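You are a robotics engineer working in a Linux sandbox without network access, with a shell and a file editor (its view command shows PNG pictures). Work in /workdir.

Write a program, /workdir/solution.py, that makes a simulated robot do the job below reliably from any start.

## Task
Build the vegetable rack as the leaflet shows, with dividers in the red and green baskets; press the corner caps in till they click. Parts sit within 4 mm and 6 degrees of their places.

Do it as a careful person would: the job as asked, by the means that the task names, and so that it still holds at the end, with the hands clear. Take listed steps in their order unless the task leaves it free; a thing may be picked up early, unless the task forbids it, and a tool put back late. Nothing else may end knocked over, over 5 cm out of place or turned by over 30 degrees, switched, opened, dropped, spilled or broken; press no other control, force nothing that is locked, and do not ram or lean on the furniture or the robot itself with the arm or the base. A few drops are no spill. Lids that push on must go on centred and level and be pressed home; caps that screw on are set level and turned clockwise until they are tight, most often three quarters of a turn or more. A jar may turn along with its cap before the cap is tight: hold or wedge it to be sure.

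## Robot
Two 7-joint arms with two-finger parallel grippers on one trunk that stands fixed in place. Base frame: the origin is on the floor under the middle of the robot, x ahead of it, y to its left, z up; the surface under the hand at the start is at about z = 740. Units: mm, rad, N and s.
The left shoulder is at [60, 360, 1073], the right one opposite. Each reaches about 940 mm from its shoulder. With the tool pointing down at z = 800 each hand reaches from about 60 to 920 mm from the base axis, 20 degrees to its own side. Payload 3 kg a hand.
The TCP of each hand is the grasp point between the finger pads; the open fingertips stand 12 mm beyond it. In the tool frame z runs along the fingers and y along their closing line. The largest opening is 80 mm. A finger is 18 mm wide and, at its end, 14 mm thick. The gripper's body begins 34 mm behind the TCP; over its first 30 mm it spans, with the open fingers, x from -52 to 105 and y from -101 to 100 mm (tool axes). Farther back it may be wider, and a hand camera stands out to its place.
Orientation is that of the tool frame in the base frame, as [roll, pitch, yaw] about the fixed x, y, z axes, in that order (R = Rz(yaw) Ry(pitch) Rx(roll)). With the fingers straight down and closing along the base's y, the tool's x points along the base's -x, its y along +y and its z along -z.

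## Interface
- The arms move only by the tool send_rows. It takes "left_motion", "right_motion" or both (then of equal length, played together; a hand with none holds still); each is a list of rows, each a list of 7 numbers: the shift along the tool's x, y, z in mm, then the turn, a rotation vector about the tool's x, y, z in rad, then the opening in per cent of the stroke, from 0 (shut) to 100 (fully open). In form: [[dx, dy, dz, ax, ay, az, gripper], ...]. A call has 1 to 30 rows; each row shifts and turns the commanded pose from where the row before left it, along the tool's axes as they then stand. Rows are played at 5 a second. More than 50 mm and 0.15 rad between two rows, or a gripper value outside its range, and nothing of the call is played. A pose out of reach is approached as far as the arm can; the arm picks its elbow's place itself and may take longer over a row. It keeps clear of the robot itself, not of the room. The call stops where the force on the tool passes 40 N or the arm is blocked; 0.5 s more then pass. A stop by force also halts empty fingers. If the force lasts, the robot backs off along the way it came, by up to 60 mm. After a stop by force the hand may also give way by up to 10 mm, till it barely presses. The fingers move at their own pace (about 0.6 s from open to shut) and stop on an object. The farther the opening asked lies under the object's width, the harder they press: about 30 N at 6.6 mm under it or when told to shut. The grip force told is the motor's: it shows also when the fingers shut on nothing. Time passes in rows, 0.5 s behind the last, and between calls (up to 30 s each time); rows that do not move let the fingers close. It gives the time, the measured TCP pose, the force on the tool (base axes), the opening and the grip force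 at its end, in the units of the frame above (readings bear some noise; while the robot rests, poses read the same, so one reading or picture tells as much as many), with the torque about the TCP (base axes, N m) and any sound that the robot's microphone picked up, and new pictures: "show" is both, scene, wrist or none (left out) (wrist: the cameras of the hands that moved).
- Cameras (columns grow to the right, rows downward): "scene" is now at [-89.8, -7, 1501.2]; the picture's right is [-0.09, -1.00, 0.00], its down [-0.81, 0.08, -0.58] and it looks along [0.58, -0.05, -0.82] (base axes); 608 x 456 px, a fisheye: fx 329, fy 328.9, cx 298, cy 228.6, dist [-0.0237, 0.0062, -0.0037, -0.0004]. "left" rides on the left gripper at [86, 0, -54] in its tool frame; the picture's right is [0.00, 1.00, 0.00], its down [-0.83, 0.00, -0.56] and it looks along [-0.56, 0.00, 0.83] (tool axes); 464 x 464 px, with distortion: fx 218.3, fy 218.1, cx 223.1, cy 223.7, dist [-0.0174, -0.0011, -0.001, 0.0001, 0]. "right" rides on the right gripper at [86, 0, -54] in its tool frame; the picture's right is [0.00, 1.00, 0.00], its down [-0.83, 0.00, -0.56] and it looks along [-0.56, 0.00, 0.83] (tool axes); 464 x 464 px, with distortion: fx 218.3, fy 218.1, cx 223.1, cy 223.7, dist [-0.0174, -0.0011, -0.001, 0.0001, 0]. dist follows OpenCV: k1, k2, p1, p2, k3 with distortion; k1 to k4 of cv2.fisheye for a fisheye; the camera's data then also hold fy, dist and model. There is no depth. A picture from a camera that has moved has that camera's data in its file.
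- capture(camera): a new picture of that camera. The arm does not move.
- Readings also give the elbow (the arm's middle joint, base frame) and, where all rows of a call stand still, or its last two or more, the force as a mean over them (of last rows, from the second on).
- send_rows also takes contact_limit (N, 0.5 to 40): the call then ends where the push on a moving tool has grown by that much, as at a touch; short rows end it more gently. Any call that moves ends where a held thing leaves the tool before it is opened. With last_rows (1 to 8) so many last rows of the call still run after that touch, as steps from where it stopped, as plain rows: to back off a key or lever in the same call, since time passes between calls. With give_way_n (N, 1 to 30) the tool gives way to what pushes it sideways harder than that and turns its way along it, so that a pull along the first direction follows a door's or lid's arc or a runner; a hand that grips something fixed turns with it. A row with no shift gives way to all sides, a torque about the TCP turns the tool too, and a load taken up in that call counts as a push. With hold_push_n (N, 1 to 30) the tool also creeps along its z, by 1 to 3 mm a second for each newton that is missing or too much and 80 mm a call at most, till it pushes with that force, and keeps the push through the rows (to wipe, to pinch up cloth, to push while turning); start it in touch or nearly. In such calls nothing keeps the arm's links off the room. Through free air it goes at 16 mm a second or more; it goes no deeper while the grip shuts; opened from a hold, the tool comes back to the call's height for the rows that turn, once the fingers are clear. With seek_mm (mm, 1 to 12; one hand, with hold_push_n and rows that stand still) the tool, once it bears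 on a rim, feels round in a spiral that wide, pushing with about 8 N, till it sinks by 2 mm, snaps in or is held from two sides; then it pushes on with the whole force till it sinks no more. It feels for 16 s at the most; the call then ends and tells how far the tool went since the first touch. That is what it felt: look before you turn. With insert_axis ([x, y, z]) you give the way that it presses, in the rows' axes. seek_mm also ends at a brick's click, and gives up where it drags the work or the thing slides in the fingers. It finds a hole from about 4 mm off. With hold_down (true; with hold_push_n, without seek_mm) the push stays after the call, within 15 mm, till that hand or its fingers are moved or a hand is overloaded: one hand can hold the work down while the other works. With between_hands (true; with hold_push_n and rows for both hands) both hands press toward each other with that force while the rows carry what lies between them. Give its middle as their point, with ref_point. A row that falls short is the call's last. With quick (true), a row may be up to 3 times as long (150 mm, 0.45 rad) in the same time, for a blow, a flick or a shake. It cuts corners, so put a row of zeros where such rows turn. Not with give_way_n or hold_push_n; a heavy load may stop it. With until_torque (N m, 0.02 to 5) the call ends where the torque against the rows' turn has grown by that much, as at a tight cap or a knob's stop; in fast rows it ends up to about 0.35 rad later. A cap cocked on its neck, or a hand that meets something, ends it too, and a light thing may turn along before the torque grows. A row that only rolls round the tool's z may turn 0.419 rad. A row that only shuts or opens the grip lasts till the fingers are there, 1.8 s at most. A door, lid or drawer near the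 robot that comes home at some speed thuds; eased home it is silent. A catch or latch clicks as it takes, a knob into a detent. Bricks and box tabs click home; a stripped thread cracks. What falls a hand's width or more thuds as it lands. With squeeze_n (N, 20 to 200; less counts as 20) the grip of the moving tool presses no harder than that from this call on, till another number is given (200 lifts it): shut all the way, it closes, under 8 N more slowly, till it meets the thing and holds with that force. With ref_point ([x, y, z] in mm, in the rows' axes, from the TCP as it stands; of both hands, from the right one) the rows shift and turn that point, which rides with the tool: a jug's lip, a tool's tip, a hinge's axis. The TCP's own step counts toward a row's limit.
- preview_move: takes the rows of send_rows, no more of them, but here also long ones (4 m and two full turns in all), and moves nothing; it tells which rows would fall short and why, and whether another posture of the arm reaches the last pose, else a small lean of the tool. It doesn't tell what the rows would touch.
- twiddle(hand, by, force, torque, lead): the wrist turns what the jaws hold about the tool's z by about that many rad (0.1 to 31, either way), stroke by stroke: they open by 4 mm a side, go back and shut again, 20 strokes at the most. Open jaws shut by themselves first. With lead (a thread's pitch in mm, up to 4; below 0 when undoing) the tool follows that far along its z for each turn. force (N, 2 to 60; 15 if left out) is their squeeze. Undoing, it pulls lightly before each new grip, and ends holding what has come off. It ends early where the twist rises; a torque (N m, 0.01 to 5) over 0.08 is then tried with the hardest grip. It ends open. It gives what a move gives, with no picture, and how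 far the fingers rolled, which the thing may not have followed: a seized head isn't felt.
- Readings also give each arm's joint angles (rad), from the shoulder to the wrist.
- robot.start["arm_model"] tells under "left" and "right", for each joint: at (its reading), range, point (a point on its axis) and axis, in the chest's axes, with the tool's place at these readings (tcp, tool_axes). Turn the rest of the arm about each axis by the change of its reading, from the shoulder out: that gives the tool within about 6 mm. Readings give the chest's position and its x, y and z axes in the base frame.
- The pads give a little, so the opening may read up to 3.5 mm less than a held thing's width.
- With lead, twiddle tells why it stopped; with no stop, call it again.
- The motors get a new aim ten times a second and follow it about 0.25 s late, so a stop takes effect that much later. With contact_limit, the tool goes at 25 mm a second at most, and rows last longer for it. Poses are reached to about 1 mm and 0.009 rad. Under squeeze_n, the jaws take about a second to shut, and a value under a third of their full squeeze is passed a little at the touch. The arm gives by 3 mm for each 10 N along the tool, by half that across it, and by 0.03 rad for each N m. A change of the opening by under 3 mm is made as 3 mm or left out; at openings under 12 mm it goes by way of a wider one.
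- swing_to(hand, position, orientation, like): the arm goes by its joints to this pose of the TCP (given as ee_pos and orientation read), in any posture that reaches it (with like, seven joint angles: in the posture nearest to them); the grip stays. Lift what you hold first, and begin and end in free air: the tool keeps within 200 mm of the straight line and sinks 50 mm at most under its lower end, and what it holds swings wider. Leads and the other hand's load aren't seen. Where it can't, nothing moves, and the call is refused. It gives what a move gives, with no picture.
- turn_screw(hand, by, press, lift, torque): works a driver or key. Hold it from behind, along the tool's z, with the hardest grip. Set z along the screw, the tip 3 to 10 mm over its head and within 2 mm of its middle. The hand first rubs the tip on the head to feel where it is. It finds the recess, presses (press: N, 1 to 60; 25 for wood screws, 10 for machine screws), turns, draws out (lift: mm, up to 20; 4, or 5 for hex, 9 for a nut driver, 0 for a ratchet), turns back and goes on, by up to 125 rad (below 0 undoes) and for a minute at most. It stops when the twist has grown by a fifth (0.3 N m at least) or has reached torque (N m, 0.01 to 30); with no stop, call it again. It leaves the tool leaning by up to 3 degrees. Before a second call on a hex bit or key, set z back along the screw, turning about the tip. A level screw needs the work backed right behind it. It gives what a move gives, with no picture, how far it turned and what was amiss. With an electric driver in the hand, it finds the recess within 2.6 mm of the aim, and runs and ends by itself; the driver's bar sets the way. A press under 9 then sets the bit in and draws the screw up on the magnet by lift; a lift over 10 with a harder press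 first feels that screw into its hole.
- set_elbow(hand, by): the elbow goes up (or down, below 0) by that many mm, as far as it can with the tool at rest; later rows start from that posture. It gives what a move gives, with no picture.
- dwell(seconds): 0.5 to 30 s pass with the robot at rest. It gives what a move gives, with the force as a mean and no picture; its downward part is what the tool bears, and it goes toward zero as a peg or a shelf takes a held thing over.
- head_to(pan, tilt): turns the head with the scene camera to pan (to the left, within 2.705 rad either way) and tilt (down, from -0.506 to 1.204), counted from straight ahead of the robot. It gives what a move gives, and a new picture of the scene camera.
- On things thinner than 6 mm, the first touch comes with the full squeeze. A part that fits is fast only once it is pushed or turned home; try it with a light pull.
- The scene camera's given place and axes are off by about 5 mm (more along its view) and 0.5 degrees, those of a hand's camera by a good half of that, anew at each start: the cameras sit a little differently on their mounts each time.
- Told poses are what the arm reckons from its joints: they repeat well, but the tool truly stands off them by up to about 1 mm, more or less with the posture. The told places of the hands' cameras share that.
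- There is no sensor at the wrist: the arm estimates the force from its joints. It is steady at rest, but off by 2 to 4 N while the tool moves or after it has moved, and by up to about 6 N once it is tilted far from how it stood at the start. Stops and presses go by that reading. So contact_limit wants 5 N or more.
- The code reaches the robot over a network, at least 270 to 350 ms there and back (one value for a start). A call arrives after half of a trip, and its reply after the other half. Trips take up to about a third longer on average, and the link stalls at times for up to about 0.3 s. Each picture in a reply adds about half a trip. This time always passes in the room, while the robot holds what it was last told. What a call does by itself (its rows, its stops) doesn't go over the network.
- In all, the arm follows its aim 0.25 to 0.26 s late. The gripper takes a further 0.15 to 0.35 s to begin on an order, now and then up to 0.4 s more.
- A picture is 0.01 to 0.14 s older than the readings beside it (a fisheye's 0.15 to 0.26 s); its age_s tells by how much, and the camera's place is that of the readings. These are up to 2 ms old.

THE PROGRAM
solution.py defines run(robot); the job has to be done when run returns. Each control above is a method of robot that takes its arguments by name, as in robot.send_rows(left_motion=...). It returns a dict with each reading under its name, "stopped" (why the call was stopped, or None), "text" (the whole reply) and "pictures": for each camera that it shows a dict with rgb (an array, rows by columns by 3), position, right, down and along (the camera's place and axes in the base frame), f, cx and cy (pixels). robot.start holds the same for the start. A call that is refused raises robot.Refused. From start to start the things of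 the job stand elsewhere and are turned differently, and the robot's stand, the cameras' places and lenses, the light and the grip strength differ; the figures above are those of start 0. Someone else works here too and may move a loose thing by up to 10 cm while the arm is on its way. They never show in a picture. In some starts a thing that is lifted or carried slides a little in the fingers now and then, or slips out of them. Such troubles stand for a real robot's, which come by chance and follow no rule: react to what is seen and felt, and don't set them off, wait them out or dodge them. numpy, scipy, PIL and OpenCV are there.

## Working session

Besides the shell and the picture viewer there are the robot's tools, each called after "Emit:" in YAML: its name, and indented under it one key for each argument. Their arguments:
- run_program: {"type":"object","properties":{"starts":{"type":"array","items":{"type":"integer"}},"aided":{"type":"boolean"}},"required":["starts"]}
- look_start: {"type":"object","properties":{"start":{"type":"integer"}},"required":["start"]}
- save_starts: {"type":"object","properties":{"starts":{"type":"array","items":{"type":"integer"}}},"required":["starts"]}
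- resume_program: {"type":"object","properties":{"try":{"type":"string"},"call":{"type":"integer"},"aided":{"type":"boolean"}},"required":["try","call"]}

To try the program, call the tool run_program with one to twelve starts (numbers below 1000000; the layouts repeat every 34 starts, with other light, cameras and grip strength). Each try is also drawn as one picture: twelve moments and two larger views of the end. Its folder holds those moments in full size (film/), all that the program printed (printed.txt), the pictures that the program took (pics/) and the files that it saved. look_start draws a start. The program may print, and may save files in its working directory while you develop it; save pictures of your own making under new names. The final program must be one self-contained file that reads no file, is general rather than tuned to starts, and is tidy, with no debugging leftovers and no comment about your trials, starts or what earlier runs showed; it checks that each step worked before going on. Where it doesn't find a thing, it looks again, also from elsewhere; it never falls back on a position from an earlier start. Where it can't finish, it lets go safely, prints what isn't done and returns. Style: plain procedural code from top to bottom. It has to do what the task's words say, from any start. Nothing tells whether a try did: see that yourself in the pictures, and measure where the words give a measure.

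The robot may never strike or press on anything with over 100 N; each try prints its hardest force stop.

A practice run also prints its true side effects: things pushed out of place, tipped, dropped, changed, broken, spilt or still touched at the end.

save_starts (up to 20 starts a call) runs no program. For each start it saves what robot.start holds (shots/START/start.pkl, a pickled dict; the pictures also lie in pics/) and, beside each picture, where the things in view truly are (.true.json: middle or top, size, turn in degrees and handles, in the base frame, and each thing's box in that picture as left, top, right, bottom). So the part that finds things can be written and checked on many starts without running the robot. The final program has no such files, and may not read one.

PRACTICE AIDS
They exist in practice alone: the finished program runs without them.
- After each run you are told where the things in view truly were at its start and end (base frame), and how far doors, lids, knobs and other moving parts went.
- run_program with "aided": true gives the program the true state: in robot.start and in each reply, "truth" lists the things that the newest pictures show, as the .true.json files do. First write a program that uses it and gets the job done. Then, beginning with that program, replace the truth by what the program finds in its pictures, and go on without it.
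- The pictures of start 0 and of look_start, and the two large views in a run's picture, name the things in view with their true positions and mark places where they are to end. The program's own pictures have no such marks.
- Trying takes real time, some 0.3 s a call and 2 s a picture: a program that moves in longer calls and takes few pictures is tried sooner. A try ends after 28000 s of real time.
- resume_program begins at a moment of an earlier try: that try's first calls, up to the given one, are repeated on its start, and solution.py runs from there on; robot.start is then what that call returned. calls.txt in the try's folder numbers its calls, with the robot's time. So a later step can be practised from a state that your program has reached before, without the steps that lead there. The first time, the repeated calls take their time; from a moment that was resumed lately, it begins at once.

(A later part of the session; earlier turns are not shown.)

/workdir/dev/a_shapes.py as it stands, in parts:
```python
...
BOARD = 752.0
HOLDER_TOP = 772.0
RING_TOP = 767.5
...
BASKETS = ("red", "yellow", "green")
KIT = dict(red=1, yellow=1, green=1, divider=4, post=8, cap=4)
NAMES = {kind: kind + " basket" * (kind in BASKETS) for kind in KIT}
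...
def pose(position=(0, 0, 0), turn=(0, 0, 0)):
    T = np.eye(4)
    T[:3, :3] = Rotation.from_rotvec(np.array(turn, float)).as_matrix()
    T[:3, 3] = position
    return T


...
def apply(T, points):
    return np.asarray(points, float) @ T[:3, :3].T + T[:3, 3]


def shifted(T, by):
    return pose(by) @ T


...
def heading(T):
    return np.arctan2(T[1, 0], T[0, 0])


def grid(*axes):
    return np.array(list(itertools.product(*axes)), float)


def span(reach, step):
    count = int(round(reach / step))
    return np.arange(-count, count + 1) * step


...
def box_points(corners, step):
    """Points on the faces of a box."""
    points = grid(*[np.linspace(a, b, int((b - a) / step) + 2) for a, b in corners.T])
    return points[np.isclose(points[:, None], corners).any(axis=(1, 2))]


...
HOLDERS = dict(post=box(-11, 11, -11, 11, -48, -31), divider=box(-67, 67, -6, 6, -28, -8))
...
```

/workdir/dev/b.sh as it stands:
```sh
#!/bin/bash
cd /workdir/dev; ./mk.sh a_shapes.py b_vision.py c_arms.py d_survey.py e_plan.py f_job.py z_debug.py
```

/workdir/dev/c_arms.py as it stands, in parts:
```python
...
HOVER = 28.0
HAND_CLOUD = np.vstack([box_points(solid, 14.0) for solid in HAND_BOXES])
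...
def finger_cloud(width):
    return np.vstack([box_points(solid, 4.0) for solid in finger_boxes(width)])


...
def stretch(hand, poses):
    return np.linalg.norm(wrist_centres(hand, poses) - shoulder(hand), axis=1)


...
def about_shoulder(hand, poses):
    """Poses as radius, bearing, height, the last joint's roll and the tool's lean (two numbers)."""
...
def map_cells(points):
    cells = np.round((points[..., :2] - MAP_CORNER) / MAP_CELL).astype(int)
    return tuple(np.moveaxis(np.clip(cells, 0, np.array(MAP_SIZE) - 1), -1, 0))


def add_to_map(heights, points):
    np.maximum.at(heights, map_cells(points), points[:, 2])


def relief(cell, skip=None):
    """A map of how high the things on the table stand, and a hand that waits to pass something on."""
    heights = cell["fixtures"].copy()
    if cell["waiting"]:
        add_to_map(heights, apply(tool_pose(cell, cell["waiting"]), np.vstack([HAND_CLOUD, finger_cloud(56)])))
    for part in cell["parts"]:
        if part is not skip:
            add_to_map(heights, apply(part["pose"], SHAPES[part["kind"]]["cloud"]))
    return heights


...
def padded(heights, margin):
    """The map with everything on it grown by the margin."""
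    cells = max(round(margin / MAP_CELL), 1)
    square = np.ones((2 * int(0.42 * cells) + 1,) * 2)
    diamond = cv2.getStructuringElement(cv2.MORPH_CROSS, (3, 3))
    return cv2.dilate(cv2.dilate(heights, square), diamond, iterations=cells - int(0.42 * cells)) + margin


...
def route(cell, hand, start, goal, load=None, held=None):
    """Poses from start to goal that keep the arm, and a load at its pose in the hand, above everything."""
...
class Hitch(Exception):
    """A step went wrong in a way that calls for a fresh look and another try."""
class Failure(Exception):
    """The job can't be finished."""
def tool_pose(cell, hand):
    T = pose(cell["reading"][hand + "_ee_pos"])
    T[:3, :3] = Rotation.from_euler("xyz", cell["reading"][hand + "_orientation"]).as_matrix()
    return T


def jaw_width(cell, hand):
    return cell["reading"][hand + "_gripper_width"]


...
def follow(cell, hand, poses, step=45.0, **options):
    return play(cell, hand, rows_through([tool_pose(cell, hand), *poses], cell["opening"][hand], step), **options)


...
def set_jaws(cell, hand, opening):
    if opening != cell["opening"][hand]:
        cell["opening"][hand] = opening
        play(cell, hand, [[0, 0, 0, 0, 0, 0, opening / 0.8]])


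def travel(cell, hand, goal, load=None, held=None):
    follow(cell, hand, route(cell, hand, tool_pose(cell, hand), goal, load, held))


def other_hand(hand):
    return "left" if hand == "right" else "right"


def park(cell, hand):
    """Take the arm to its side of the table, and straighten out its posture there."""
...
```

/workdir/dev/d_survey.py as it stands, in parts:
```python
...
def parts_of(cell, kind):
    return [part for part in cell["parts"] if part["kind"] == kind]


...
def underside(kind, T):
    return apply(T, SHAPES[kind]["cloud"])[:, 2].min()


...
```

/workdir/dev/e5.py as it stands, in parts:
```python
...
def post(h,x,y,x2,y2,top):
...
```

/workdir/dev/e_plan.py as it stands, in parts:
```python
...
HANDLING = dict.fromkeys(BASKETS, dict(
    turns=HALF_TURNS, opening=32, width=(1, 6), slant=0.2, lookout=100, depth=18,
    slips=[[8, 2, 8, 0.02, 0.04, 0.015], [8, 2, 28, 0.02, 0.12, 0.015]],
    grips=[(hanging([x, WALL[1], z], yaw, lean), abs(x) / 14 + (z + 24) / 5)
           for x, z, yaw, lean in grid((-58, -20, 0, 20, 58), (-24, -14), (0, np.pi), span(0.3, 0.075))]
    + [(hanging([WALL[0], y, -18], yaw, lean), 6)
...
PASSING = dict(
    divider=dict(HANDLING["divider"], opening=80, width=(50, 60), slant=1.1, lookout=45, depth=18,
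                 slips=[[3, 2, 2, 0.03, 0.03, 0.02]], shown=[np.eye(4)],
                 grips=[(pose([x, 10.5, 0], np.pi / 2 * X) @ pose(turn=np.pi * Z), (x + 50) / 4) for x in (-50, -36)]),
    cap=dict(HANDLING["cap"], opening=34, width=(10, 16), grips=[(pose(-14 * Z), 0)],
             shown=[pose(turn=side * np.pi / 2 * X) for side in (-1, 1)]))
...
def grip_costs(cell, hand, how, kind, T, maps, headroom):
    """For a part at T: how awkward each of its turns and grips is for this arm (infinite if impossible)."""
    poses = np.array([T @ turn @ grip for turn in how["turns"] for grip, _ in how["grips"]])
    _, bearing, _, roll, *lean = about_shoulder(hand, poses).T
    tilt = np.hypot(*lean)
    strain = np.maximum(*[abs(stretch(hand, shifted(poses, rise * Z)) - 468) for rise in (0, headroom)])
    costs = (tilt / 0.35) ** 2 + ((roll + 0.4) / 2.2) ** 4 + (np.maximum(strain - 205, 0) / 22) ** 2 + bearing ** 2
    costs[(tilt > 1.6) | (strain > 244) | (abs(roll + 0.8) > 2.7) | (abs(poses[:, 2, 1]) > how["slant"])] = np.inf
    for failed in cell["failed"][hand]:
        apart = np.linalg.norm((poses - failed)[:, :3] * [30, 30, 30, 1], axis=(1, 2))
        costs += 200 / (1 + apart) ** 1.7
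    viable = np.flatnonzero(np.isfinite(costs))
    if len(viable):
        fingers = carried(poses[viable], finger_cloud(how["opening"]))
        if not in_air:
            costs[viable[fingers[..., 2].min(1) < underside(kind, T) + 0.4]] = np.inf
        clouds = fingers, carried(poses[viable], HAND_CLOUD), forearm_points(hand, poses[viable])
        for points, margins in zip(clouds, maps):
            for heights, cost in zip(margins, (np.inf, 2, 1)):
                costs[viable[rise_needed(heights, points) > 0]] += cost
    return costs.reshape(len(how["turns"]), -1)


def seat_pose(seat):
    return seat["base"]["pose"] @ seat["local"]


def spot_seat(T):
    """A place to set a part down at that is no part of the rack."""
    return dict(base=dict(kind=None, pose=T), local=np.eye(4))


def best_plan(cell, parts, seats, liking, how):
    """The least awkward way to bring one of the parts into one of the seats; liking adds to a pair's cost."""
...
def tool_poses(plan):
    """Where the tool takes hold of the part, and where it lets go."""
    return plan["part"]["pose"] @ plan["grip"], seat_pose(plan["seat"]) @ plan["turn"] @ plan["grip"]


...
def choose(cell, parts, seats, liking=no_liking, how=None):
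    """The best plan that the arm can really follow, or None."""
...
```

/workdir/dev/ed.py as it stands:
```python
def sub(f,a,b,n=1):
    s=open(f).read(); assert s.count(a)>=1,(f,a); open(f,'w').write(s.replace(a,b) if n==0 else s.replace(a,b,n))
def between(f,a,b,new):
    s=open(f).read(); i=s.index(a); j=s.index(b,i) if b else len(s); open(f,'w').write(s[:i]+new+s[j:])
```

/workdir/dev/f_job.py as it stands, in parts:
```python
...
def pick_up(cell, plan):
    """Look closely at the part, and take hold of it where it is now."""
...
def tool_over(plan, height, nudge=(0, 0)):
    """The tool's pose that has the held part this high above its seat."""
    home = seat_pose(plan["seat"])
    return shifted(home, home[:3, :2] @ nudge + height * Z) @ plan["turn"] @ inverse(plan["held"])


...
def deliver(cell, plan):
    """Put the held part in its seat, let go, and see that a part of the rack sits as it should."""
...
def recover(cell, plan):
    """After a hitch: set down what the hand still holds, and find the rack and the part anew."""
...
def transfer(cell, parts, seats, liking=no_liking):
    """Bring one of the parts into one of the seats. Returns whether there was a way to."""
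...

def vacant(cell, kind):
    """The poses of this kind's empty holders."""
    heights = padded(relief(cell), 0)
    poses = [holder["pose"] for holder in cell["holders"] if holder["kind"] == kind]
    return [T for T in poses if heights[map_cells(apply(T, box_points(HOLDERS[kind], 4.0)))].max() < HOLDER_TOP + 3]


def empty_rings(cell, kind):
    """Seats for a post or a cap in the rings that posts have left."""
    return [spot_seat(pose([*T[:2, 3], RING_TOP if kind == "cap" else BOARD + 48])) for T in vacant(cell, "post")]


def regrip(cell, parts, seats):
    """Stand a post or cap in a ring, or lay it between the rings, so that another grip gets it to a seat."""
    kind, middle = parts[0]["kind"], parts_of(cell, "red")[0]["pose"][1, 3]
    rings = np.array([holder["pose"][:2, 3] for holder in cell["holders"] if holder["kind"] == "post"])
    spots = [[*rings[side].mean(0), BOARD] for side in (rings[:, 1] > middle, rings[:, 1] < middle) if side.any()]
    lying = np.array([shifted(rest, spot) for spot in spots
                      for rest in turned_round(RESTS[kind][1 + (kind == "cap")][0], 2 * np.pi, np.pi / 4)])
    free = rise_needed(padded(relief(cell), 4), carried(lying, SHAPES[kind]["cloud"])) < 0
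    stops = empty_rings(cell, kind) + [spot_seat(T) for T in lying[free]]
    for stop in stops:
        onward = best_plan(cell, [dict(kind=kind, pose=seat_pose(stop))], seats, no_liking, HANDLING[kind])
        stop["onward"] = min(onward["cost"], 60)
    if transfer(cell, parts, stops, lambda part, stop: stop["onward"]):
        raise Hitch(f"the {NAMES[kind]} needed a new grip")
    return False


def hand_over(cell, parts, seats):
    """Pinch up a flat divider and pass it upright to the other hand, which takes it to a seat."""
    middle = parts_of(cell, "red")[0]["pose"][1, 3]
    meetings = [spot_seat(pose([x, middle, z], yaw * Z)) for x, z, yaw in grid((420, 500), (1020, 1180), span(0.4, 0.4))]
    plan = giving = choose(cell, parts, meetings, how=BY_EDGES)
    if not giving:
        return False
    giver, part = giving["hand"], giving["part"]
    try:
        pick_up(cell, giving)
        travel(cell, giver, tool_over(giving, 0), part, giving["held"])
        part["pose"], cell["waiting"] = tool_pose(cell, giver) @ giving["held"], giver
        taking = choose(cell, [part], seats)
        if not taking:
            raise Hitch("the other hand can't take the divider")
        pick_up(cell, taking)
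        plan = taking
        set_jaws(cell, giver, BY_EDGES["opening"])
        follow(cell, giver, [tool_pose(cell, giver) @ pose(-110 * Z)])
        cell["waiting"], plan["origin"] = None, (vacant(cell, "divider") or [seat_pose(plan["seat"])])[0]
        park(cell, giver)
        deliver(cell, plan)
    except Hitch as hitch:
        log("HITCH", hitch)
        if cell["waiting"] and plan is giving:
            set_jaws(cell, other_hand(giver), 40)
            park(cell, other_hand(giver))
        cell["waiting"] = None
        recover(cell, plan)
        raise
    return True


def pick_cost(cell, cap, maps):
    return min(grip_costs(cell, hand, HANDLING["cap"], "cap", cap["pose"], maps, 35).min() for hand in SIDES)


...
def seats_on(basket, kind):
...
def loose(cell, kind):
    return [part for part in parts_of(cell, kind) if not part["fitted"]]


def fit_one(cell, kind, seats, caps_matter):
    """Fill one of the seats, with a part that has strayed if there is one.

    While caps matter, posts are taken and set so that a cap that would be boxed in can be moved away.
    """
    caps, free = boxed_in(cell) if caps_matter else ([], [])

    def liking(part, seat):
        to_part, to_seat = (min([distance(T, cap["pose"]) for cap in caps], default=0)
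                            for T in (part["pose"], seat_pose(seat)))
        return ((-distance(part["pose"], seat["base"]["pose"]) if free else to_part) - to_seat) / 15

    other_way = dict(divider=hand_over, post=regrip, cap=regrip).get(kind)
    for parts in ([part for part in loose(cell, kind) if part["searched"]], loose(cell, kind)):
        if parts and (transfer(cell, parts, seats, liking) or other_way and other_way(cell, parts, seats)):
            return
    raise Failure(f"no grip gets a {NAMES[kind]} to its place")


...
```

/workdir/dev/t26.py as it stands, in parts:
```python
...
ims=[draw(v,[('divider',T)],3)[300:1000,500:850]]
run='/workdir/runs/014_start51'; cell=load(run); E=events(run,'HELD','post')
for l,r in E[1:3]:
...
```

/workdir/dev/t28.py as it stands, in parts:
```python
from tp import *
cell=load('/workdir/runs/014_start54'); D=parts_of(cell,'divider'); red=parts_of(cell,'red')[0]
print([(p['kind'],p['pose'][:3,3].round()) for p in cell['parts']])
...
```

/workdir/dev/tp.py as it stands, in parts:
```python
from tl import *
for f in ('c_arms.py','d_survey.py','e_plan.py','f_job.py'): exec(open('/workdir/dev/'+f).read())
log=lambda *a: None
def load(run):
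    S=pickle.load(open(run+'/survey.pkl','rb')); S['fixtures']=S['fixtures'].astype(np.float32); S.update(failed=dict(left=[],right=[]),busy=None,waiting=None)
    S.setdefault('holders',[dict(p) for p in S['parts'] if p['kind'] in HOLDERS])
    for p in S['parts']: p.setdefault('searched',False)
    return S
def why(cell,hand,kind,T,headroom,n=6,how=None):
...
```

```bash
cd /workdir/dev; python - <<'E'
from ed import *
sub('e_plan.py','''        if not in_air:
            costs[viable[fingers[..., 2].min(1) < underside(kind, T) + 0.4]] = np.inf
''','''        if how is not PASSING["divider"]:
            costs[viable[fingers[..., 2].min(1) < underside(kind, T) + 1]] = np.inf
''')
between('f_job.py','def vacant(','def regrip','''def stands(cell, kind):
    """Seats in the holders that stand empty; a cap fits into the ring of a post."""
    shape = "divider" if kind == "divider" else "post"
    heights, outline = padded(relief(cell), 0), box_points(HOLDERS[shape], 4.0)
    poses = [holder["pose"] for holder in cell["holders"] if holder["kind"] == shape
             and heights[map_cells(apply(holder["pose"], outline))].max() < HOLDER_TOP + 3]
    return [spot_seat(pose([*T[:2, 3], RING_TOP]) if kind == "cap" else T) for T in poses]


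''')
sub('f_job.py','empty_rings(','stands(',0)
between('f_job.py','def hand_over(','def pick_cost','''def hand_over(cell, parts, seats):
    """Pick up a flat divider or an upturned cap, and pass it to the other hand, which takes it to a seat."""
    kind, middle = parts[0]["kind"], parts_of(cell, "red")[0]["pose"][1, 3]
    meetings = [spot_seat(pose([x, middle, z], yaw * Z) @ shown)
                for x, z, yaw in grid((420, 500), (1020, 1180), span(0.4, 0.4)) for shown in PASSING[kind]["shown"]]
    plan = giving = choose(cell, parts, meetings, how=PASSING[kind])
    if not giving:
        return False
    giver, part = giving["hand"], giving["part"]
    try:
        pick_up(cell, giving)
        travel(cell, giver, tool_over(giving, 0), part, giving["held"])
        part["pose"], cell["waiting"] = tool_pose(cell, giver) @ giving["held"], giver
        taking = choose(cell, [part], seats)
        if not taking:
            raise Hitch(f"the other hand can't take the {kind}")
        pick_up(cell, taking)
        plan = taking
        set_jaws(cell, giver, giving["how"]["opening"])
        follow(cell, giver, [tool_pose(cell, giver) @ pose(-110 * Z)])
        cell["waiting"], plan["origin"] = None, seat_pose([*stands(cell, kind), plan["seat"]][0])
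        park(cell, giver)
        deliver(cell, plan)
    except Hitch as hitch:
        log("HITCH", hitch)
        if cell["waiting"] and plan is giving:
            set_jaws(cell, other_hand(giver), 40)
            park(cell, other_hand(giver))
        cell["waiting"] = None
        recover(cell, plan)
        raise
    return True


''')
between('f_job.py','    other_way = dict(','    raise Failure(f"no grip','''    ways = [regrip] * (kind in ("post", "cap")) + [hand_over] * (kind in PASSING)
    for parts in ([part for part in loose(cell, kind) if part["searched"]], loose(cell, kind)):
        if parts and (transfer(cell, parts, seats, liking) or any(way(cell, parts, seats) for way in ways)):
            return
''')
sub('c_arms.py','''        add_to_map(heights, apply(tool_pose(cell, cell["waiting"]), np.vstack([HAND_CLOUD, finger_cloud(56)])))
''','''        cloud = np.vstack([HAND_CLOUD, finger_cloud(jaw_width(cell, cell["waiting"]))])
        add_to_map(heights, apply(tool_pose(cell, cell["waiting"]), cloud))
''')
E
cat > t27.py <<'E'
from tp import *
import tp
def show(p): print(p['hand'],round(p['cost'],1),seat_pose(p['seat'])[:3,3],round(heading(seat_pose(p['seat'])),2),about_shoulder(p['hand'],np.array(tool_poses(p)))[:,3:].ravel(),p['grip'][:3,3],stretch(p['hand'],np.array(tool_poses(p))))
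def trial(cell,d,seats,w):
    kind=d['kind']; cell['waiting']=None; middle=parts_of(cell,'red')[0]['pose'][1,3]
    meetings = [spot_seat(pose([x, middle, z], yaw * Z) @ shown) for x, z, yaw in grid((420, 500), (1020, 1180), span(0.4, 0.4)) for shown in PASSING[kind]["shown"]]
    p=best_plan(cell,[d],meetings,no_liking,PASSING[kind]); show(p)
    if not np.isfinite(p['cost']): return
    G=tool_poses(p)[1]; h=p['hand']; d['pose']=G@p['held']; cell['waiting']=h
    cell['reading']={h+'_ee_pos':G[:3,3],h+'_orientation':Rotation.from_matrix(G[:3,:3]).as_euler('xyz'),h+'_gripper_width':w}
    q=best_plan(cell,[d],seats,no_liking,HANDLING[kind]); print('   ',end=''); show(q)
    if not np.isfinite(q['cost']): why(cell,other_hand(h),kind,d['pose'],35,3)
cell=load('/workdir/runs/014_start54'); D=parts_of(cell,'divider'); red=parts_of(cell,'red')[0]
for yaw in (0,.8,1.57,2.3):
    d=D[0]; cell['parts']=[p for p in cell['parts'] if p['kind']!='divider' or p is d]
    d['pose']=pose([410,0,774],yaw*Z)@pose(turn=np.pi/2*X); trial(cell,d,seats_on(red,'divider'),56)
for run in ('014_start51','014_start54','014_start37'):
  cell=load('/workdir/runs/'+run); cell['parts']=[p for p in cell['parts'] if p['kind'] in BASKETS]
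  red,yellow,green=cell['parts']; yellow['pose']=shifted(red['pose'],110*Z); green['pose']=shifted(red['pose'],220*Z)
  cap=dict(kind='cap'); cell['parts'].append(cap); print(run,red['pose'][:3,3])
  for xy in ([442,-274],[400,300]):
    cap['pose']=pose([*xy,767],np.pi*Y); trial(cell,cap,seats_on(green,'cap')[:1],14)
E
python t27.py
```

```text
left 25.1 [ 500.     20.28 1020.  ] -0.4 [ 0.88 -0.   -0.    0.26 -1.52 -0.41] [-50.   10.5   0. ] [389.24 409.53]
   right 16.1 [569.9  -16.02 792.  ] -3.14 [-2.07  0.4   0.21 -2.57  0.24  0.38] [25. -0.  7.] [578.25 634.66]
left 31.3 [ 500.     20.28 1020.  ] -0.4 [-1.61  0.    0.    0.26 -1.52 -0.4 ] [36.  10.5  0. ] [422.29 423.22]
   right 16.1 [569.9  -16.02 792.  ] -3.14 [-2.07  0.4   0.21 -2.57  0.24  0.38] [-25.  -0.  -7.] [578.25 634.66]
left 31.2 [ 500.     20.28 1020.  ] -0.4 [-0.82  0.    0.    0.26 -1.52 -0.4 ] [36.  10.5  0. ] [397.41 423.22]
   right 16.1 [569.9  -16.02 792.  ] -3.14 [-2.07  0.4   0.21 -2.57  0.24  0.38] [-25.  -0.  -7.] [578.25 634.66]
left 24.8 [ 500.     20.28 1020.  ] -0.4 [-0.05  0.    0.    0.26 -1.52 -0.41] [50.  10.5  0. ] [373.15 409.53]
   right 16.1 [569.9  -16.02 792.  ] -3.14 [-2.07  0.4   0.21 -2.57  0.24  0.38] [-25.  -0.  -7.] [578.25 634.66]
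014_start51 [519.99 -28.38 810.  ]
right 22.2 [ 500.    -28.38 1180.  ] 0.0 [-0.3  -0.   -0.   -0.95  1.27 -0.92] [  0.   0. -14.] [315.24 381.23]
   left inf [ 578.32 -131.19 1030.  ] 1.57 [ 2.3  -0.4   0.35  2.33  1.08  1.04] [-1.99  0.   11.83] [653.37 821.72]
left True turn 10 grip 20 roll -0.86 lean [-0.05 -0.05] strain/floor/fing/hand/arm [-118.6   -0.9 -171.4  -22.6 -299.4]
left True turn 10 grip 19 roll -0.87 lean [-0.17 -0.14] strain/floor/fing/hand/arm [-141.6    0.2 -169.1  -22.7 -286.1]
left True turn 10 grip 12 roll -0.87 lean [-0.97 -0.82] strain/floor/fing/hand/arm [-193.4    0.  -147.   -67.6 -381.2]
left 22.3 [ 500.    -28.38 1180.  ] 0.0 [-0.61  0.   -0.   -0.87 -1.2  -1.02] [  0.   0. -14.] [270.93 401.39]
   right 22.8 [ 578.32 -131.19 1030.  ] 1.57 [-0.95  1.15 -0.83 -0.37 -0.05  0.14] [-0.21 -0.21 15.21] [388.49 542.68]
014_start54 [569.74  20.28 810.  ]
right 22.3 [ 500.     20.28 1180.  ] 0.0 [-0.3  -0.   -0.   -0.88  1.21 -1.  ] [  0.   0. -14.] [315.24 398.08]
   left inf [ 628.21  -82.45 1030.  ] 1.58 [ 2.23 -0.37  0.38  2.24  1.18  0.93] [-1.99  0.   11.83] [632.82 809.57]
left True turn 10 grip 20 roll -0.93 lean [-0.06 -0.04] strain/floor/fing/hand/arm [-142.1   -0.9 -185.4  -22.6 -557.7]
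left True turn 10 grip 19 roll -0.93 lean [-0.18 -0.13] strain/floor/fing/hand/arm [-163.4    0.2 -184.3  -23.2 -545.1]
left True turn 10 grip 12 roll -0.94 lean [-1.02 -0.75] strain/floor/fing/hand/arm [-176.9    0.  -184.4  -59.9 -383.2]
left 22.2 [ 500.     20.28 1180.  ] 0.0 [-0.61  0.   -0.   -0.93 -1.26 -0.93] [  0.   0. -14.] [270.93 383.65]
   right 22.0 [ 628.21  -82.45 1030.  ] 1.58 [-0.88  1.09 -0.91 -0.34 -0.05  0.14] [-0.21 -0.21 15.21] [404.65 605.21]
014_start37 [818.36  20.3  809.99]
right 22.3 [ 500.    20.3 1020. ] 0.0 [-0.3  -0.   -0.   -0.88  1.21 -1.01] [  0.   0. -14.] [315.24 389.27]
   left inf [ 877.13  -82.27 1029.99] 1.58 [ 2.23 -0.37  0.38  2.08  1.31  0.73] [-1.99  0.   11.83] [570.06 978.81]
left True turn 10 grip 20 roll -0.93 lean [-0.06 -0.04] strain/floor/fing/hand/arm [ -222.7    -0.9 -1009.4   -22.6  -417.8]
left True turn 10 grip 19 roll -0.93 lean [-0.18 -0.13] strain/floor/fing/hand/arm [ -232.7     0.2 -1008.3   -23.2  -405.9]
left True turn 10 grip 12 roll -0.94 lean [-1.02 -0.75] strain/floor/fing/hand/arm [ -149.4     0.  -1008.4  -177.9  -266.1]
left 22.2 [ 500.    20.3 1020. ] 0.0 [-0.61  0.   -0.   -0.93 -1.26 -0.93] [  0.   0. -14.] [270.93 374.49]
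   right inf [ 877.13  -82.27 1029.99] 1.58 [ 2.3   0.56  0.55 -1.25  1.42 -0.47] [-1.99  0.   11.83] [628.67 734.08]
right True turn 15 grip 20 roll -0.87 lean [ 0.05 -0.05] strain/floor/fing/hand/arm [ -200.1    -0.4 -1009.4   -21.3  -417.5]
right True turn 15 grip 19 roll -0.88 lean [ 0.17 -0.14] strain/floor/fing/hand/arm [ -222.2     0.7 -1008.3   -24.   -405. ]
right True turn 15 grip 11 roll -0.88 lean [ 1.09 -0.91] strain/floor/fing/hand/arm [ -162.7    -0.6 -1009.6  -167.4  -243.7]<sys>:0: UserWarning: Gimbal lock detected. Setting third angle to zero since it is not possible to uniquely determine all angles.
```

```bash
cd /workdir/dev; python - <<'E'
from ed import *
sub('e_plan.py','fingers[..., 2].min(1) < underside(kind, T) + 1]]','fingers[..., 2].min(1) < min(underside(kind, T), BOARD) + 1]]')
between('f_job.py','def regrip(','def hand_over(','''def rate_stops(cell, kind, stops, seats):
    """Note at each place to set a part down at how awkward the way on from there to a seat is."""
    for stop in stops:
        onward = best_plan(cell, [dict(kind=kind, pose=seat_pose(stop))], seats, no_liking, HANDLING[kind])
        stop["onward"] = 10 + min(onward["cost"], 60)
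    return stops


def way_on(part, seat):
    return seat.get("onward", 0)


def regrip(cell, parts, seats):
    """Stand a post or cap in a ring, so that another grip gets it to a seat."""
    kind = parts[0]["kind"]
    return transfer(cell, parts, rate_stops(cell, kind, stands(cell, kind), seats), way_on)


''')
sub('f_job.py','''    giver, part = giving["hand"], giving["part"]
''','''    giver, part, stops = giving["hand"], giving["part"], rate_stops(cell, kind, stands(cell, kind), seats)
''')
sub('f_job.py','taking = choose(cell, [part], seats)','taking = choose(cell, [part], seats + stops, way_on)')
sub('f_job.py','''seat_pose([*stands(cell, kind), plan["seat"]][0])''','''seat_pose([*stops, plan["seat"]][0])''')
sub('f_job.py','''        if parts and (transfer(cell, parts, seats, liking) or any(way(cell, parts, seats) for way in ways)):
            return
''','''        if parts and (transfer(cell, parts, seats, liking) or any(way(cell, parts, seats) for way in ways)):
            if not any(seat["filled"] for seat in seats):
                raise Hitch(f"the {NAMES[kind]} needs a new grip")
            return
''')
E
cat >> z_debug.py <<'E'
import os as _os
_DROP = {}
try: _DROP = eval(open('/workdir/dev/drop.txt').read())
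except Exception as e: log('no drop file', e)
E
./b.sh; sed -n '/^def fit_one/,/^def do_step/p' f_job.py
```

```text
built
def fit_one(cell, kind, seats, caps_matter):
    """Fill one of the seats, with a part that has strayed if there is one.

    While caps matter, posts are taken and set so that a cap that would be boxed in can be moved away.
    """
    caps, free = boxed_in(cell) if caps_matter else ([], [])

    def liking(part, seat):
        to_part, to_seat = (min([distance(T, cap["pose"]) for cap in caps], default=0)
                            for T in (part["pose"], seat_pose(seat)))
        return ((-distance(part["pose"], seat["base"]["pose"]) if free else to_part) - to_seat) / 15

    ways = [regrip] * (kind in ("post", "cap")) + [hand_over] * (kind in PASSING)
    for parts in ([part for part in loose(cell, kind) if part["searched"]], loose(cell, kind)):
        if parts and (transfer(cell, parts, seats, liking) or any(way(cell, parts, seats) for way in ways)):
            if not any(seat["filled"] for seat in seats):
                raise Hitch(f"the {NAMES[kind]} needs a new grip")
            return
    raise Failure(f"no grip gets a {NAMES[kind]} to its place")


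def do_step(cell, kind, carrier):
```

```bash
cd /workdir/dev; python - <<'E'
from ed import *
between('z_debug.py','import os as _os',None,'')
E
./b.sh
```

```text
built
```

Emit:
run_program:
  starts: [69,72,73,75]
  aided: true

```text
start 69: the program ran to its end; ended at 657 s after 291 calls; force stops 0; side effects: none; picture: runs/015_start69/film.png
truly, at the start (base frame, mm): yellow rack basket middle [620.0, 295.0, 777.0], turned -90.0 degrees; green rack basket middle [691.0, -297.0, 777.0], turned -145.0 degrees; rack post middle [485.0, 170.0, 800.0], turned -90.0 degrees; rack post middle [485.0, 235.0, 800.0], turned -90.0 degrees; rack post middle [415.0, 170.0, 800.0], turned -90.0 degrees; rack post middle [415.0, 235.0, 800.0], turned -90.0 degrees; rack post middle [485.0, -130.0, 800.0], turned -90.0 degrees; rack post middle [485.0, -195.0, 800.0], turned -90.0 degrees; rack post middle [415.0, -130.0, 800.0], turned -90.0 degrees; rack post middle [415.0, -195.0, 800.0], turned -90.0 degrees; basket divider middle [450.0, 95.0, 780.0], turned -90.0 degrees; basket divider middle [450.0, 45.0, 780.0], turned -90.0 degrees; basket divider middle [450.0, -5.0, 780.0], turned -90.0 degrees; basket divider middle [450.0, -55.0, 780.0], turned -90.0 degrees; corner cap middle [352.0, 235.0, 753.0], turned 114.0 degrees; corner cap middle [485.0, 374.0, 765.0], turned 70.0 degrees
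truly, at the end (base frame, mm): yellow rack basket middle [621.0, 20.0, 895.0], turned -90.0 degrees; green rack basket middle [621.0, 20.0, 1005.0], turned -90.0 degrees; rack post middle [678.0, 123.0, 840.0], turned -90.0 degrees; rack post middle [563.0, -84.0, 840.0], turned -104.0 degrees; rack post middle [562.0, 122.0, 840.0], turned -90.0 degrees; rack post middle [678.0, 123.0, 950.0], turned -44.0 degrees; rack post middle [562.0, 123.0, 950.0], turned -89.0 degrees; rack post middle [563.0, -83.0, 950.0], turned -90.0 degrees; basket divider middle [622.0, 56.0, 1012.0], turned -90.0 degrees; basket divider middle [620.0, 55.0, 792.0], turned -90.0 degrees; basket divider middle [621.0, -17.0, 1012.0], turned -90.0 degrees; corner cap middle [563.0, 123.0, 1032.0], turned 56.0 degrees; corner cap middle [679.0, 123.0, 1032.0], turned 40.0 degrees; corner cap middle [679.0, -83.0, 1032.0], turned -25.0 degrees; corner cap middle [563.0, -83.0, 1032.0], turned -152.0 degrees
The rack is built; 4 clicks were heard.

start 72: the program ran to its end; ended at 732 s after 317 calls; force stops 0; side effects: none; picture: runs/015_start72/film.png
truly, at the start (base frame, mm): yellow rack basket middle [520.0, 345.0, 777.0], turned -90.0 degrees; green rack basket middle [546.0, -257.0, 777.0], turned 98.0 degrees; rack post middle [385.0, 220.0, 800.0], turned -90.0 degrees; rack post middle [385.0, 285.0, 800.0], turned -90.0 degrees; rack post middle [315.0, 220.0, 800.0], turned -90.0 degrees; rack post middle [315.0, 285.0, 800.0], turned -90.0 degrees; rack post middle [385.0, -80.0, 800.0], turned -90.0 degrees; rack post middle [385.0, -145.0, 800.0], turned -90.0 degrees; rack post middle [315.0, -80.0, 800.0], turned -90.0 degrees; rack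 post middle [315.0, -145.0, 800.0], turned -90.0 degrees; basket divider middle [350.0, 145.0, 780.0], turned -90.0 degrees; basket divider middle [350.0, 95.0, 780.0], turned -90.0 degrees; basket divider middle [350.0, 45.0, 780.0], turned -90.0 degrees; basket divider middle [350.0, -5.0, 780.0], turned -90.0 degrees; corner cap middle [271.0, 224.0, 765.0], turned -70.0 degrees; corner cap middle [303.0, 441.0, 765.0], turned -17.0 degrees
truly, at the end (base frame, mm): yellow rack basket middle [521.0, 71.0, 895.0], turned -90.0 degrees; green rack basket middle [522.0, 71.0, 1005.0], turned 90.0 degrees; rack post middle [580.0, 173.0, 840.0], turned -90.0 degrees; rack post middle [464.0, 174.0, 840.0], turned -91.0 degrees; rack post middle [463.0, -32.0, 950.0], turned -120.0 degrees; rack post middle [463.0, -32.0, 840.0], turned -90.0 degrees; rack post middle [580.0, 174.0, 950.0], turned -31.0 degrees; rack post middle [464.0, 174.0, 950.0], turned -45.0 degrees; basket divider middle [522.0, 108.0, 1012.0], turned -90.0 degrees; basket divider middle [521.0, 107.0, 792.0], turned -90.0 degrees; basket divider middle [521.0, 34.0, 792.0], turned -90.0 degrees; basket divider middle [522.0, 35.0, 1012.0], turned -90.0 degrees; corner cap middle [465.0, 174.0, 1032.0], turned -130.0 degrees; corner cap middle [581.0, 174.0, 1032.0], turned -62.0 degrees; corner cap middle [580.0, -32.0, 1032.0], turned 143.0 degrees; corner cap middle [464.0, -32.0, 1032.0], turned -96.0 degrees
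Trying again, as the yellow basket wasn't gripped.
The rack is built; 4 clicks were heard.

start 73: the program ran to its end; ended at 757 s after 316 calls; force stops 0; side effects: none; picture: runs/015_start73/film.png
truly, at the start (base frame, mm): yellow rack basket middle [520.0, 345.0, 777.0], turned -90.0 degrees; green rack basket middle [591.0, -272.0, 777.0], turned 83.0 degrees; rack post middle [385.0, 220.0, 800.0], turned -90.0 degrees; rack post middle [385.0, 285.0, 800.0], turned -90.0 degrees; rack post middle [315.0, 220.0, 800.0], turned -90.0 degrees; rack post middle [315.0, 285.0, 800.0], turned -90.0 degrees; rack post middle [385.0, -80.0, 800.0], turned -90.0 degrees; rack post middle [385.0, -145.0, 800.0], turned -90.0 degrees; rack post middle [315.0, -80.0, 800.0], turned -90.0 degrees; rack post middle [315.0, -145.0, 800.0], turned -90.0 degrees; basket divider middle [350.0, 145.0, 780.0], turned -90.0 degrees; basket divider middle [350.0, 95.0, 780.0], turned -90.0 degrees; basket divider middle [350.0, 45.0, 780.0], turned -90.0 degrees; basket divider middle [350.0, -5.0, 780.0], turned -90.0 degrees; corner cap middle [422.0, 339.0, 765.0], turned -16.0 degrees; corner cap middle [254.0, 150.0, 753.0], turned -124.0 degrees
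truly, at the end (base frame, mm): yellow rack basket middle [521.0, 70.0, 895.0], turned -90.0 degrees; green rack basket middle [522.0, 70.0, 1005.0], turned 90.0 degrees; rack post middle [579.0, 173.0, 840.0], turned -90.0 degrees; rack post middle [463.0, 173.0, 840.0], turned -104.0 degrees; rack post middle [464.0, -33.0, 950.0], turned -120.0 degrees; rack post middle [463.0, -33.0, 840.0], turned -90.0 degrees; rack post middle [580.0, 173.0, 950.0], turned -45.0 degrees; rack post middle [463.0, 173.0, 950.0], turned -45.0 degrees; basket divider middle [522.0, 106.0, 1012.0], turned -90.0 degrees; basket divider middle [520.0, 106.0, 792.0], turned -90.0 degrees; basket divider middle [522.0, 34.0, 1012.0], turned -90.0 degrees; corner cap middle [580.0, 173.0, 1032.0], turned -77.0 degrees; corner cap middle [464.0, -33.0, 1032.0], turned -138.0 degrees; corner cap middle [464.0, 173.0, 1032.0], turned -102.0 degrees; corner cap middle [580.0, -33.0, 1032.0], turned -21.0 degrees; enamel tumbler middle [545.0, 785.0, 778.0], turned -90.0 degrees
Trying again, as the yellow basket wasn't gripped.
The rack is built; 4 clicks were heard.

start 75: the program ran to its end; ended at 653 s after 300 calls; force stops 0; side effects: none; picture: runs/015_start75/film.png
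truly, at the start (base frame, mm): yellow rack basket middle [679.0, 283.0, 777.0], turned -116.0 degrees; green rack basket middle [727.0, -350.0, 777.0], turned 96.0 degrees; rack post middle [535.0, 120.0, 800.0], turned -90.0 degrees; rack post middle [535.0, 185.0, 800.0], turned -90.0 degrees; rack post middle [465.0, 120.0, 800.0], turned -90.0 degrees; rack post middle [465.0, 185.0, 800.0], turned -90.0 degrees; rack post middle [535.0, -180.0, 800.0], turned -90.0 degrees; rack post middle [535.0, -245.0, 800.0], turned -90.0 degrees; rack post middle [465.0, -180.0, 800.0], turned -90.0 degrees; rack post middle [465.0, -245.0, 800.0], turned -90.0 degrees; basket divider middle [500.0, 45.0, 780.0], turned -90.0 degrees; basket divider middle [500.0, -5.0, 780.0], turned -90.0 degrees; basket divider middle [500.0, -55.0, 780.0], turned -90.0 degrees; basket divider middle [500.0, -105.0, 780.0], turned -90.0 degrees; corner cap middle [512.0, 355.0, 765.0], turned -176.0 degrees; corner cap middle [435.0, 315.0, 765.0], turned 164.0 degrees
truly, at the end (base frame, mm): yellow rack basket middle [670.0, -29.0, 895.0], turned -90.0 degrees; green rack basket middle [671.0, -29.0, 1005.0], turned 90.0 degrees; rack post middle [613.0, 74.0, 950.0], turned -90.0 degrees; rack post middle [728.0, 74.0, 840.0], turned -104.0 degrees; rack post middle [612.0, -132.0, 950.0], turned -90.0 degrees; rack post middle [728.0, 74.0, 950.0], turned -90.0 degrees; rack post middle [612.0, 74.0, 840.0], turned -80.0 degrees; rack post middle [612.0, -132.0, 840.0], turned -91.0 degrees; basket divider middle [672.0, 8.0, 1012.0], turned -90.0 degrees; basket divider middle [670.0, 8.0, 792.0], turned -90.0 degrees; basket divider middle [672.0, -64.0, 1012.0], turned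 -90.0 degrees; corner cap middle [729.0, 74.0, 1032.0], turned 168.0 degrees; corner cap middle [613.0, 74.0, 1032.0], turned 74.0 degrees; corner cap middle [613.0, -132.0, 1032.0], turned 32.0 degrees; corner cap middle [729.0, -132.0, 1032.0], turned 16.0 degrees
The rack is built; 4 clicks were heard.
```

```bash
cd /workdir/dev; python sm.py 015 | cut -c1-230 | grep -v "FIND\|DOWN post (0, 0) False"; grep -n -B12 -A6 "NOTE missed" ../runs/015_start72/log.txt | cut -c1-260
```

```text
015_start69 cpu 148.580188861 real 540.1121954917908 {'CAL': 0.73, 'PRE': 0.72, 'HELD': 0.58, 'RACK': 0.84, 'HOME': 0.63}
   194: HELD post 0.58 [ 0.17 0.41 -0.32] [ 0. 0.04 -0. ] | err [ 0.19 2.03 -0.18] tilt 2/1
015_start72 cpu 152.48085257 real 559.2261168956757 {'CAL': 0.86, 'PRE': 0.8, 'HELD': 0.66, 'RACK': 0.87, 'HOME': 0.58}
   183: NOTE missed 35.94546307585342 32.3
   184: HITCH the yellow basket wasn't gripped
   192: NOTE rack 0.87 [ 0.09 -1.09 -0.18] 
   199: NOTE search yellow [519.39 344.9 802.2 ] [(np.float64(0.95), array([489.62, 382.96, 801.84]), np.float64(1.0)), (np.float64(0.9), array([489.64, 382.93, 801.83]), np.float64(1.0)), (np.float
   232: HOME post 0.58 [ 0.14 -0.1 0.09] [ 0. 0. -0.] | err [-0.65 -0.75 0.09] tilt 0/0
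015_start73 cpu 153.818934395 real 567.9053542613983 {'CAL': 0.76, 'PRE': 0.75, 'HELD': 0.75, 'RACK': 0.82, 'HOME': 0.73}
   182: NOTE missed 0.22353993632161817 8.3
   183: HITCH the yellow basket wasn't gripped
   192: NOTE rack 0.81 [0.81 0.93 1.62] 
   199: NOTE search yellow [520.23 346.76 802.65] [(np.float64(0.85), array([516.03, 316.71, 802.67]), np.float64(1.0)), (np.float64(0.8), array([516. , 316.7 , 802.76]), np.float64(1.0)), (np.float
015_start75 cpu 143.66136835 real 547.6007926464081 {'CAL': 0.75, 'PRE': 0.74, 'HELD': 0.79, 'RACK': 0.86, 'HOME': 0.71}
   150: HELD post 0.89 [-1.83 0.17 21.06] [0. 0.04 0. ] | err [ 0.62 1.28 -1.45] tilt 2/1
171-119 r 1  t 288.6 [462.8, -32.9, 859.3] [-3.14, 0.012, -2.096] F [1.4, -0.1, -1.7] w 44.1 q [-0.02  0.35  0.67  2.33 -0.41  0.56 -0.08]
172-120 r 2  t 289.9 [462.2, -33.5, 909.1] [-3.138, 0.016, -2.096] F [-1.6, -0.1, -2.3] w 44.1 q [-0.09  0.22  0.76  2.34 -0.24  0.64 -0.19]
173-121 capture right taken
174-HOME post 0.91 [ 0.16 -0.06 -0.32] [-0.  0. -0.] | err [-1.15  0.98 -0.32] tilt 0/0
175-PLAN yellow left 2.1 [519.05 345.29 802.24] [519.94  70.9  920.  ] [-1.53 -0.   -0.   -0.94  0.    0.  ] [  0.   66.2 -24. ]
176-122 r 24  t 297.9 [330.7, -670.9, 1150.2] [3.136, 0.005, 2.642] F [-0.4, 1.8, -0.9] w 44.1 q [-0.89 -0.46  0.03  2.34  0.02  1.26 -0.37]
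177-125 l 15  t 302.5 [452.6, 346.2, 876.8] [3.14, -0.004, 1.568] F [-0.9, 0.5, 1.6] w 32.3 q [ 1.24 -0.18 -1.28  2.74 -0.39  0.48 -1.26]
178-126 capture left taken
179-PRE yellow 0.9 [ 0.34 -0.4  -0.04] | err [-0.6  -0.14  0.2 ] tilt 0/0
180-127 l 20 9 t 307.1 [453.4, 344.5, 814.2] [-3.142, 0.007, 1.569] F [-0.8, -0.2, 3.6] w 32.3 q [ 2.16 -0.28 -2.27  2.69 -0.67  0.34 -1.05] stopped in row 15 (left hand): the force on the tool changed by as much as was asked; the commanded pose now lies on th
181-128 l 1  t 308.1 [453.3, 344.7, 818.7] [3.14, 0.007, 1.569] F [-0.6, 1.0, -0.8] w 32.3 q [ 2.13 -0.26 -2.23  2.7  -0.64  0.34 -1.08]
182-129 l 9 11 t 309.6 [453.2, 344.4, 814.1] [-3.142, 0.007, 1.569] F [-0.8, 1.2, 3.3] w 32.3 q [ 2.15 -0.28 -2.26  2.69 -0.68  0.34 -1.05] stopped in row 3 (left hand): the force on the tool changed by as much as was asked; the commanded pose now lies on the 
183:NOTE missed 35.94546307585342 32.3
184-HITCH the yellow basket wasn't gripped
185-130 l 2  t 311.1 [453.5, 344.3, 863.9] [-3.14, 0.003, 1.573] F [-0.2, 1.6, -2.5] w 32.3 q [ 1.9   0.06 -1.83  2.75  0.15  0.42 -1.64]
186-131 l 9  t 313.9 [519.4, 115.1, 950.5] [-3.14, -0.004, 1.585] F [-1.9, 3.0, -1.2] w 80.2 q [ 1.69  0.25 -1.2   2.29  0.32  0.79 -1.3 ]
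187-132 capture left taken
188-133 l 8  t 316.9 [482.6, 96.2, 949.6] [3.14, 0.007, 2.583] F [-0.6, -2.5, -1.2] w 80.2 q [ 2.04  0.36 -1.49  2.36  0.5   0.81 -0.36]
189-134 capture left taken
```

```bash
cd /workdir/dev; cat > y_drop.py <<'E'


# ======== development only: own drops ========
import random as _random
_DROP = dict(rng=None, todo=[], n={})
_KINDS = KINDS_HERE
_insert = insert
def insert(cell, plan):
    D, kind = _DROP, plan["part"]["kind"]
    if D["rng"] is None:
        D["rng"] = _random.Random(str(cell["robot"].start["left_ee_pos"]) + str(cell["robot"].start["pictures"]["scene"]["f"]))
        D["todo"] = [(k, D["rng"].randrange(KIT[k])) for k in _KINDS]
    n = D["n"].get(kind, 0); D["n"][kind] = n + 1
    if (kind, n) in D["todo"] and plan["seat"]["base"]["kind"]:
        hand = plan["hand"]
        way = route(cell, hand, tool_pose(cell, hand), tool_over(plan, plan["how"]["depth"] + HOVER), plan["part"], plan["held"])
        a, b = way[0], way[1]
        f = D["rng"].random()
        if f < 0.4: follow(cell, hand, [shifted(a, min(b[2, 3] - a[2, 3], 20 + 200 * f) * Z)])
        else: follow(cell, hand, way[1:2 + int((f - 0.4) / 0.6 * (len(way) - 2))])
        log("NOTE own drop", kind, n, round(f, 2), tool_pose(cell, hand)[:3, 3])
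        set_jaws(cell, hand, plan["how"]["opening"] + 8); set_jaws(cell, hand, 0)
    return _insert(cell, plan)
E
cat > bd.sh <<'E'
#!/bin/bash
cd /workdir/dev; sed "s/KINDS_HERE/$1/" y_drop.py > y_tmp.py; ./mk.sh a_shapes.py b_vision.py c_arms.py d_survey.py e_plan.py f_job.py y_tmp.py z_debug.py
E
chmod +x bd.sh; ./bd.sh '["divider","cap","cap"]'
```

```text
built
```

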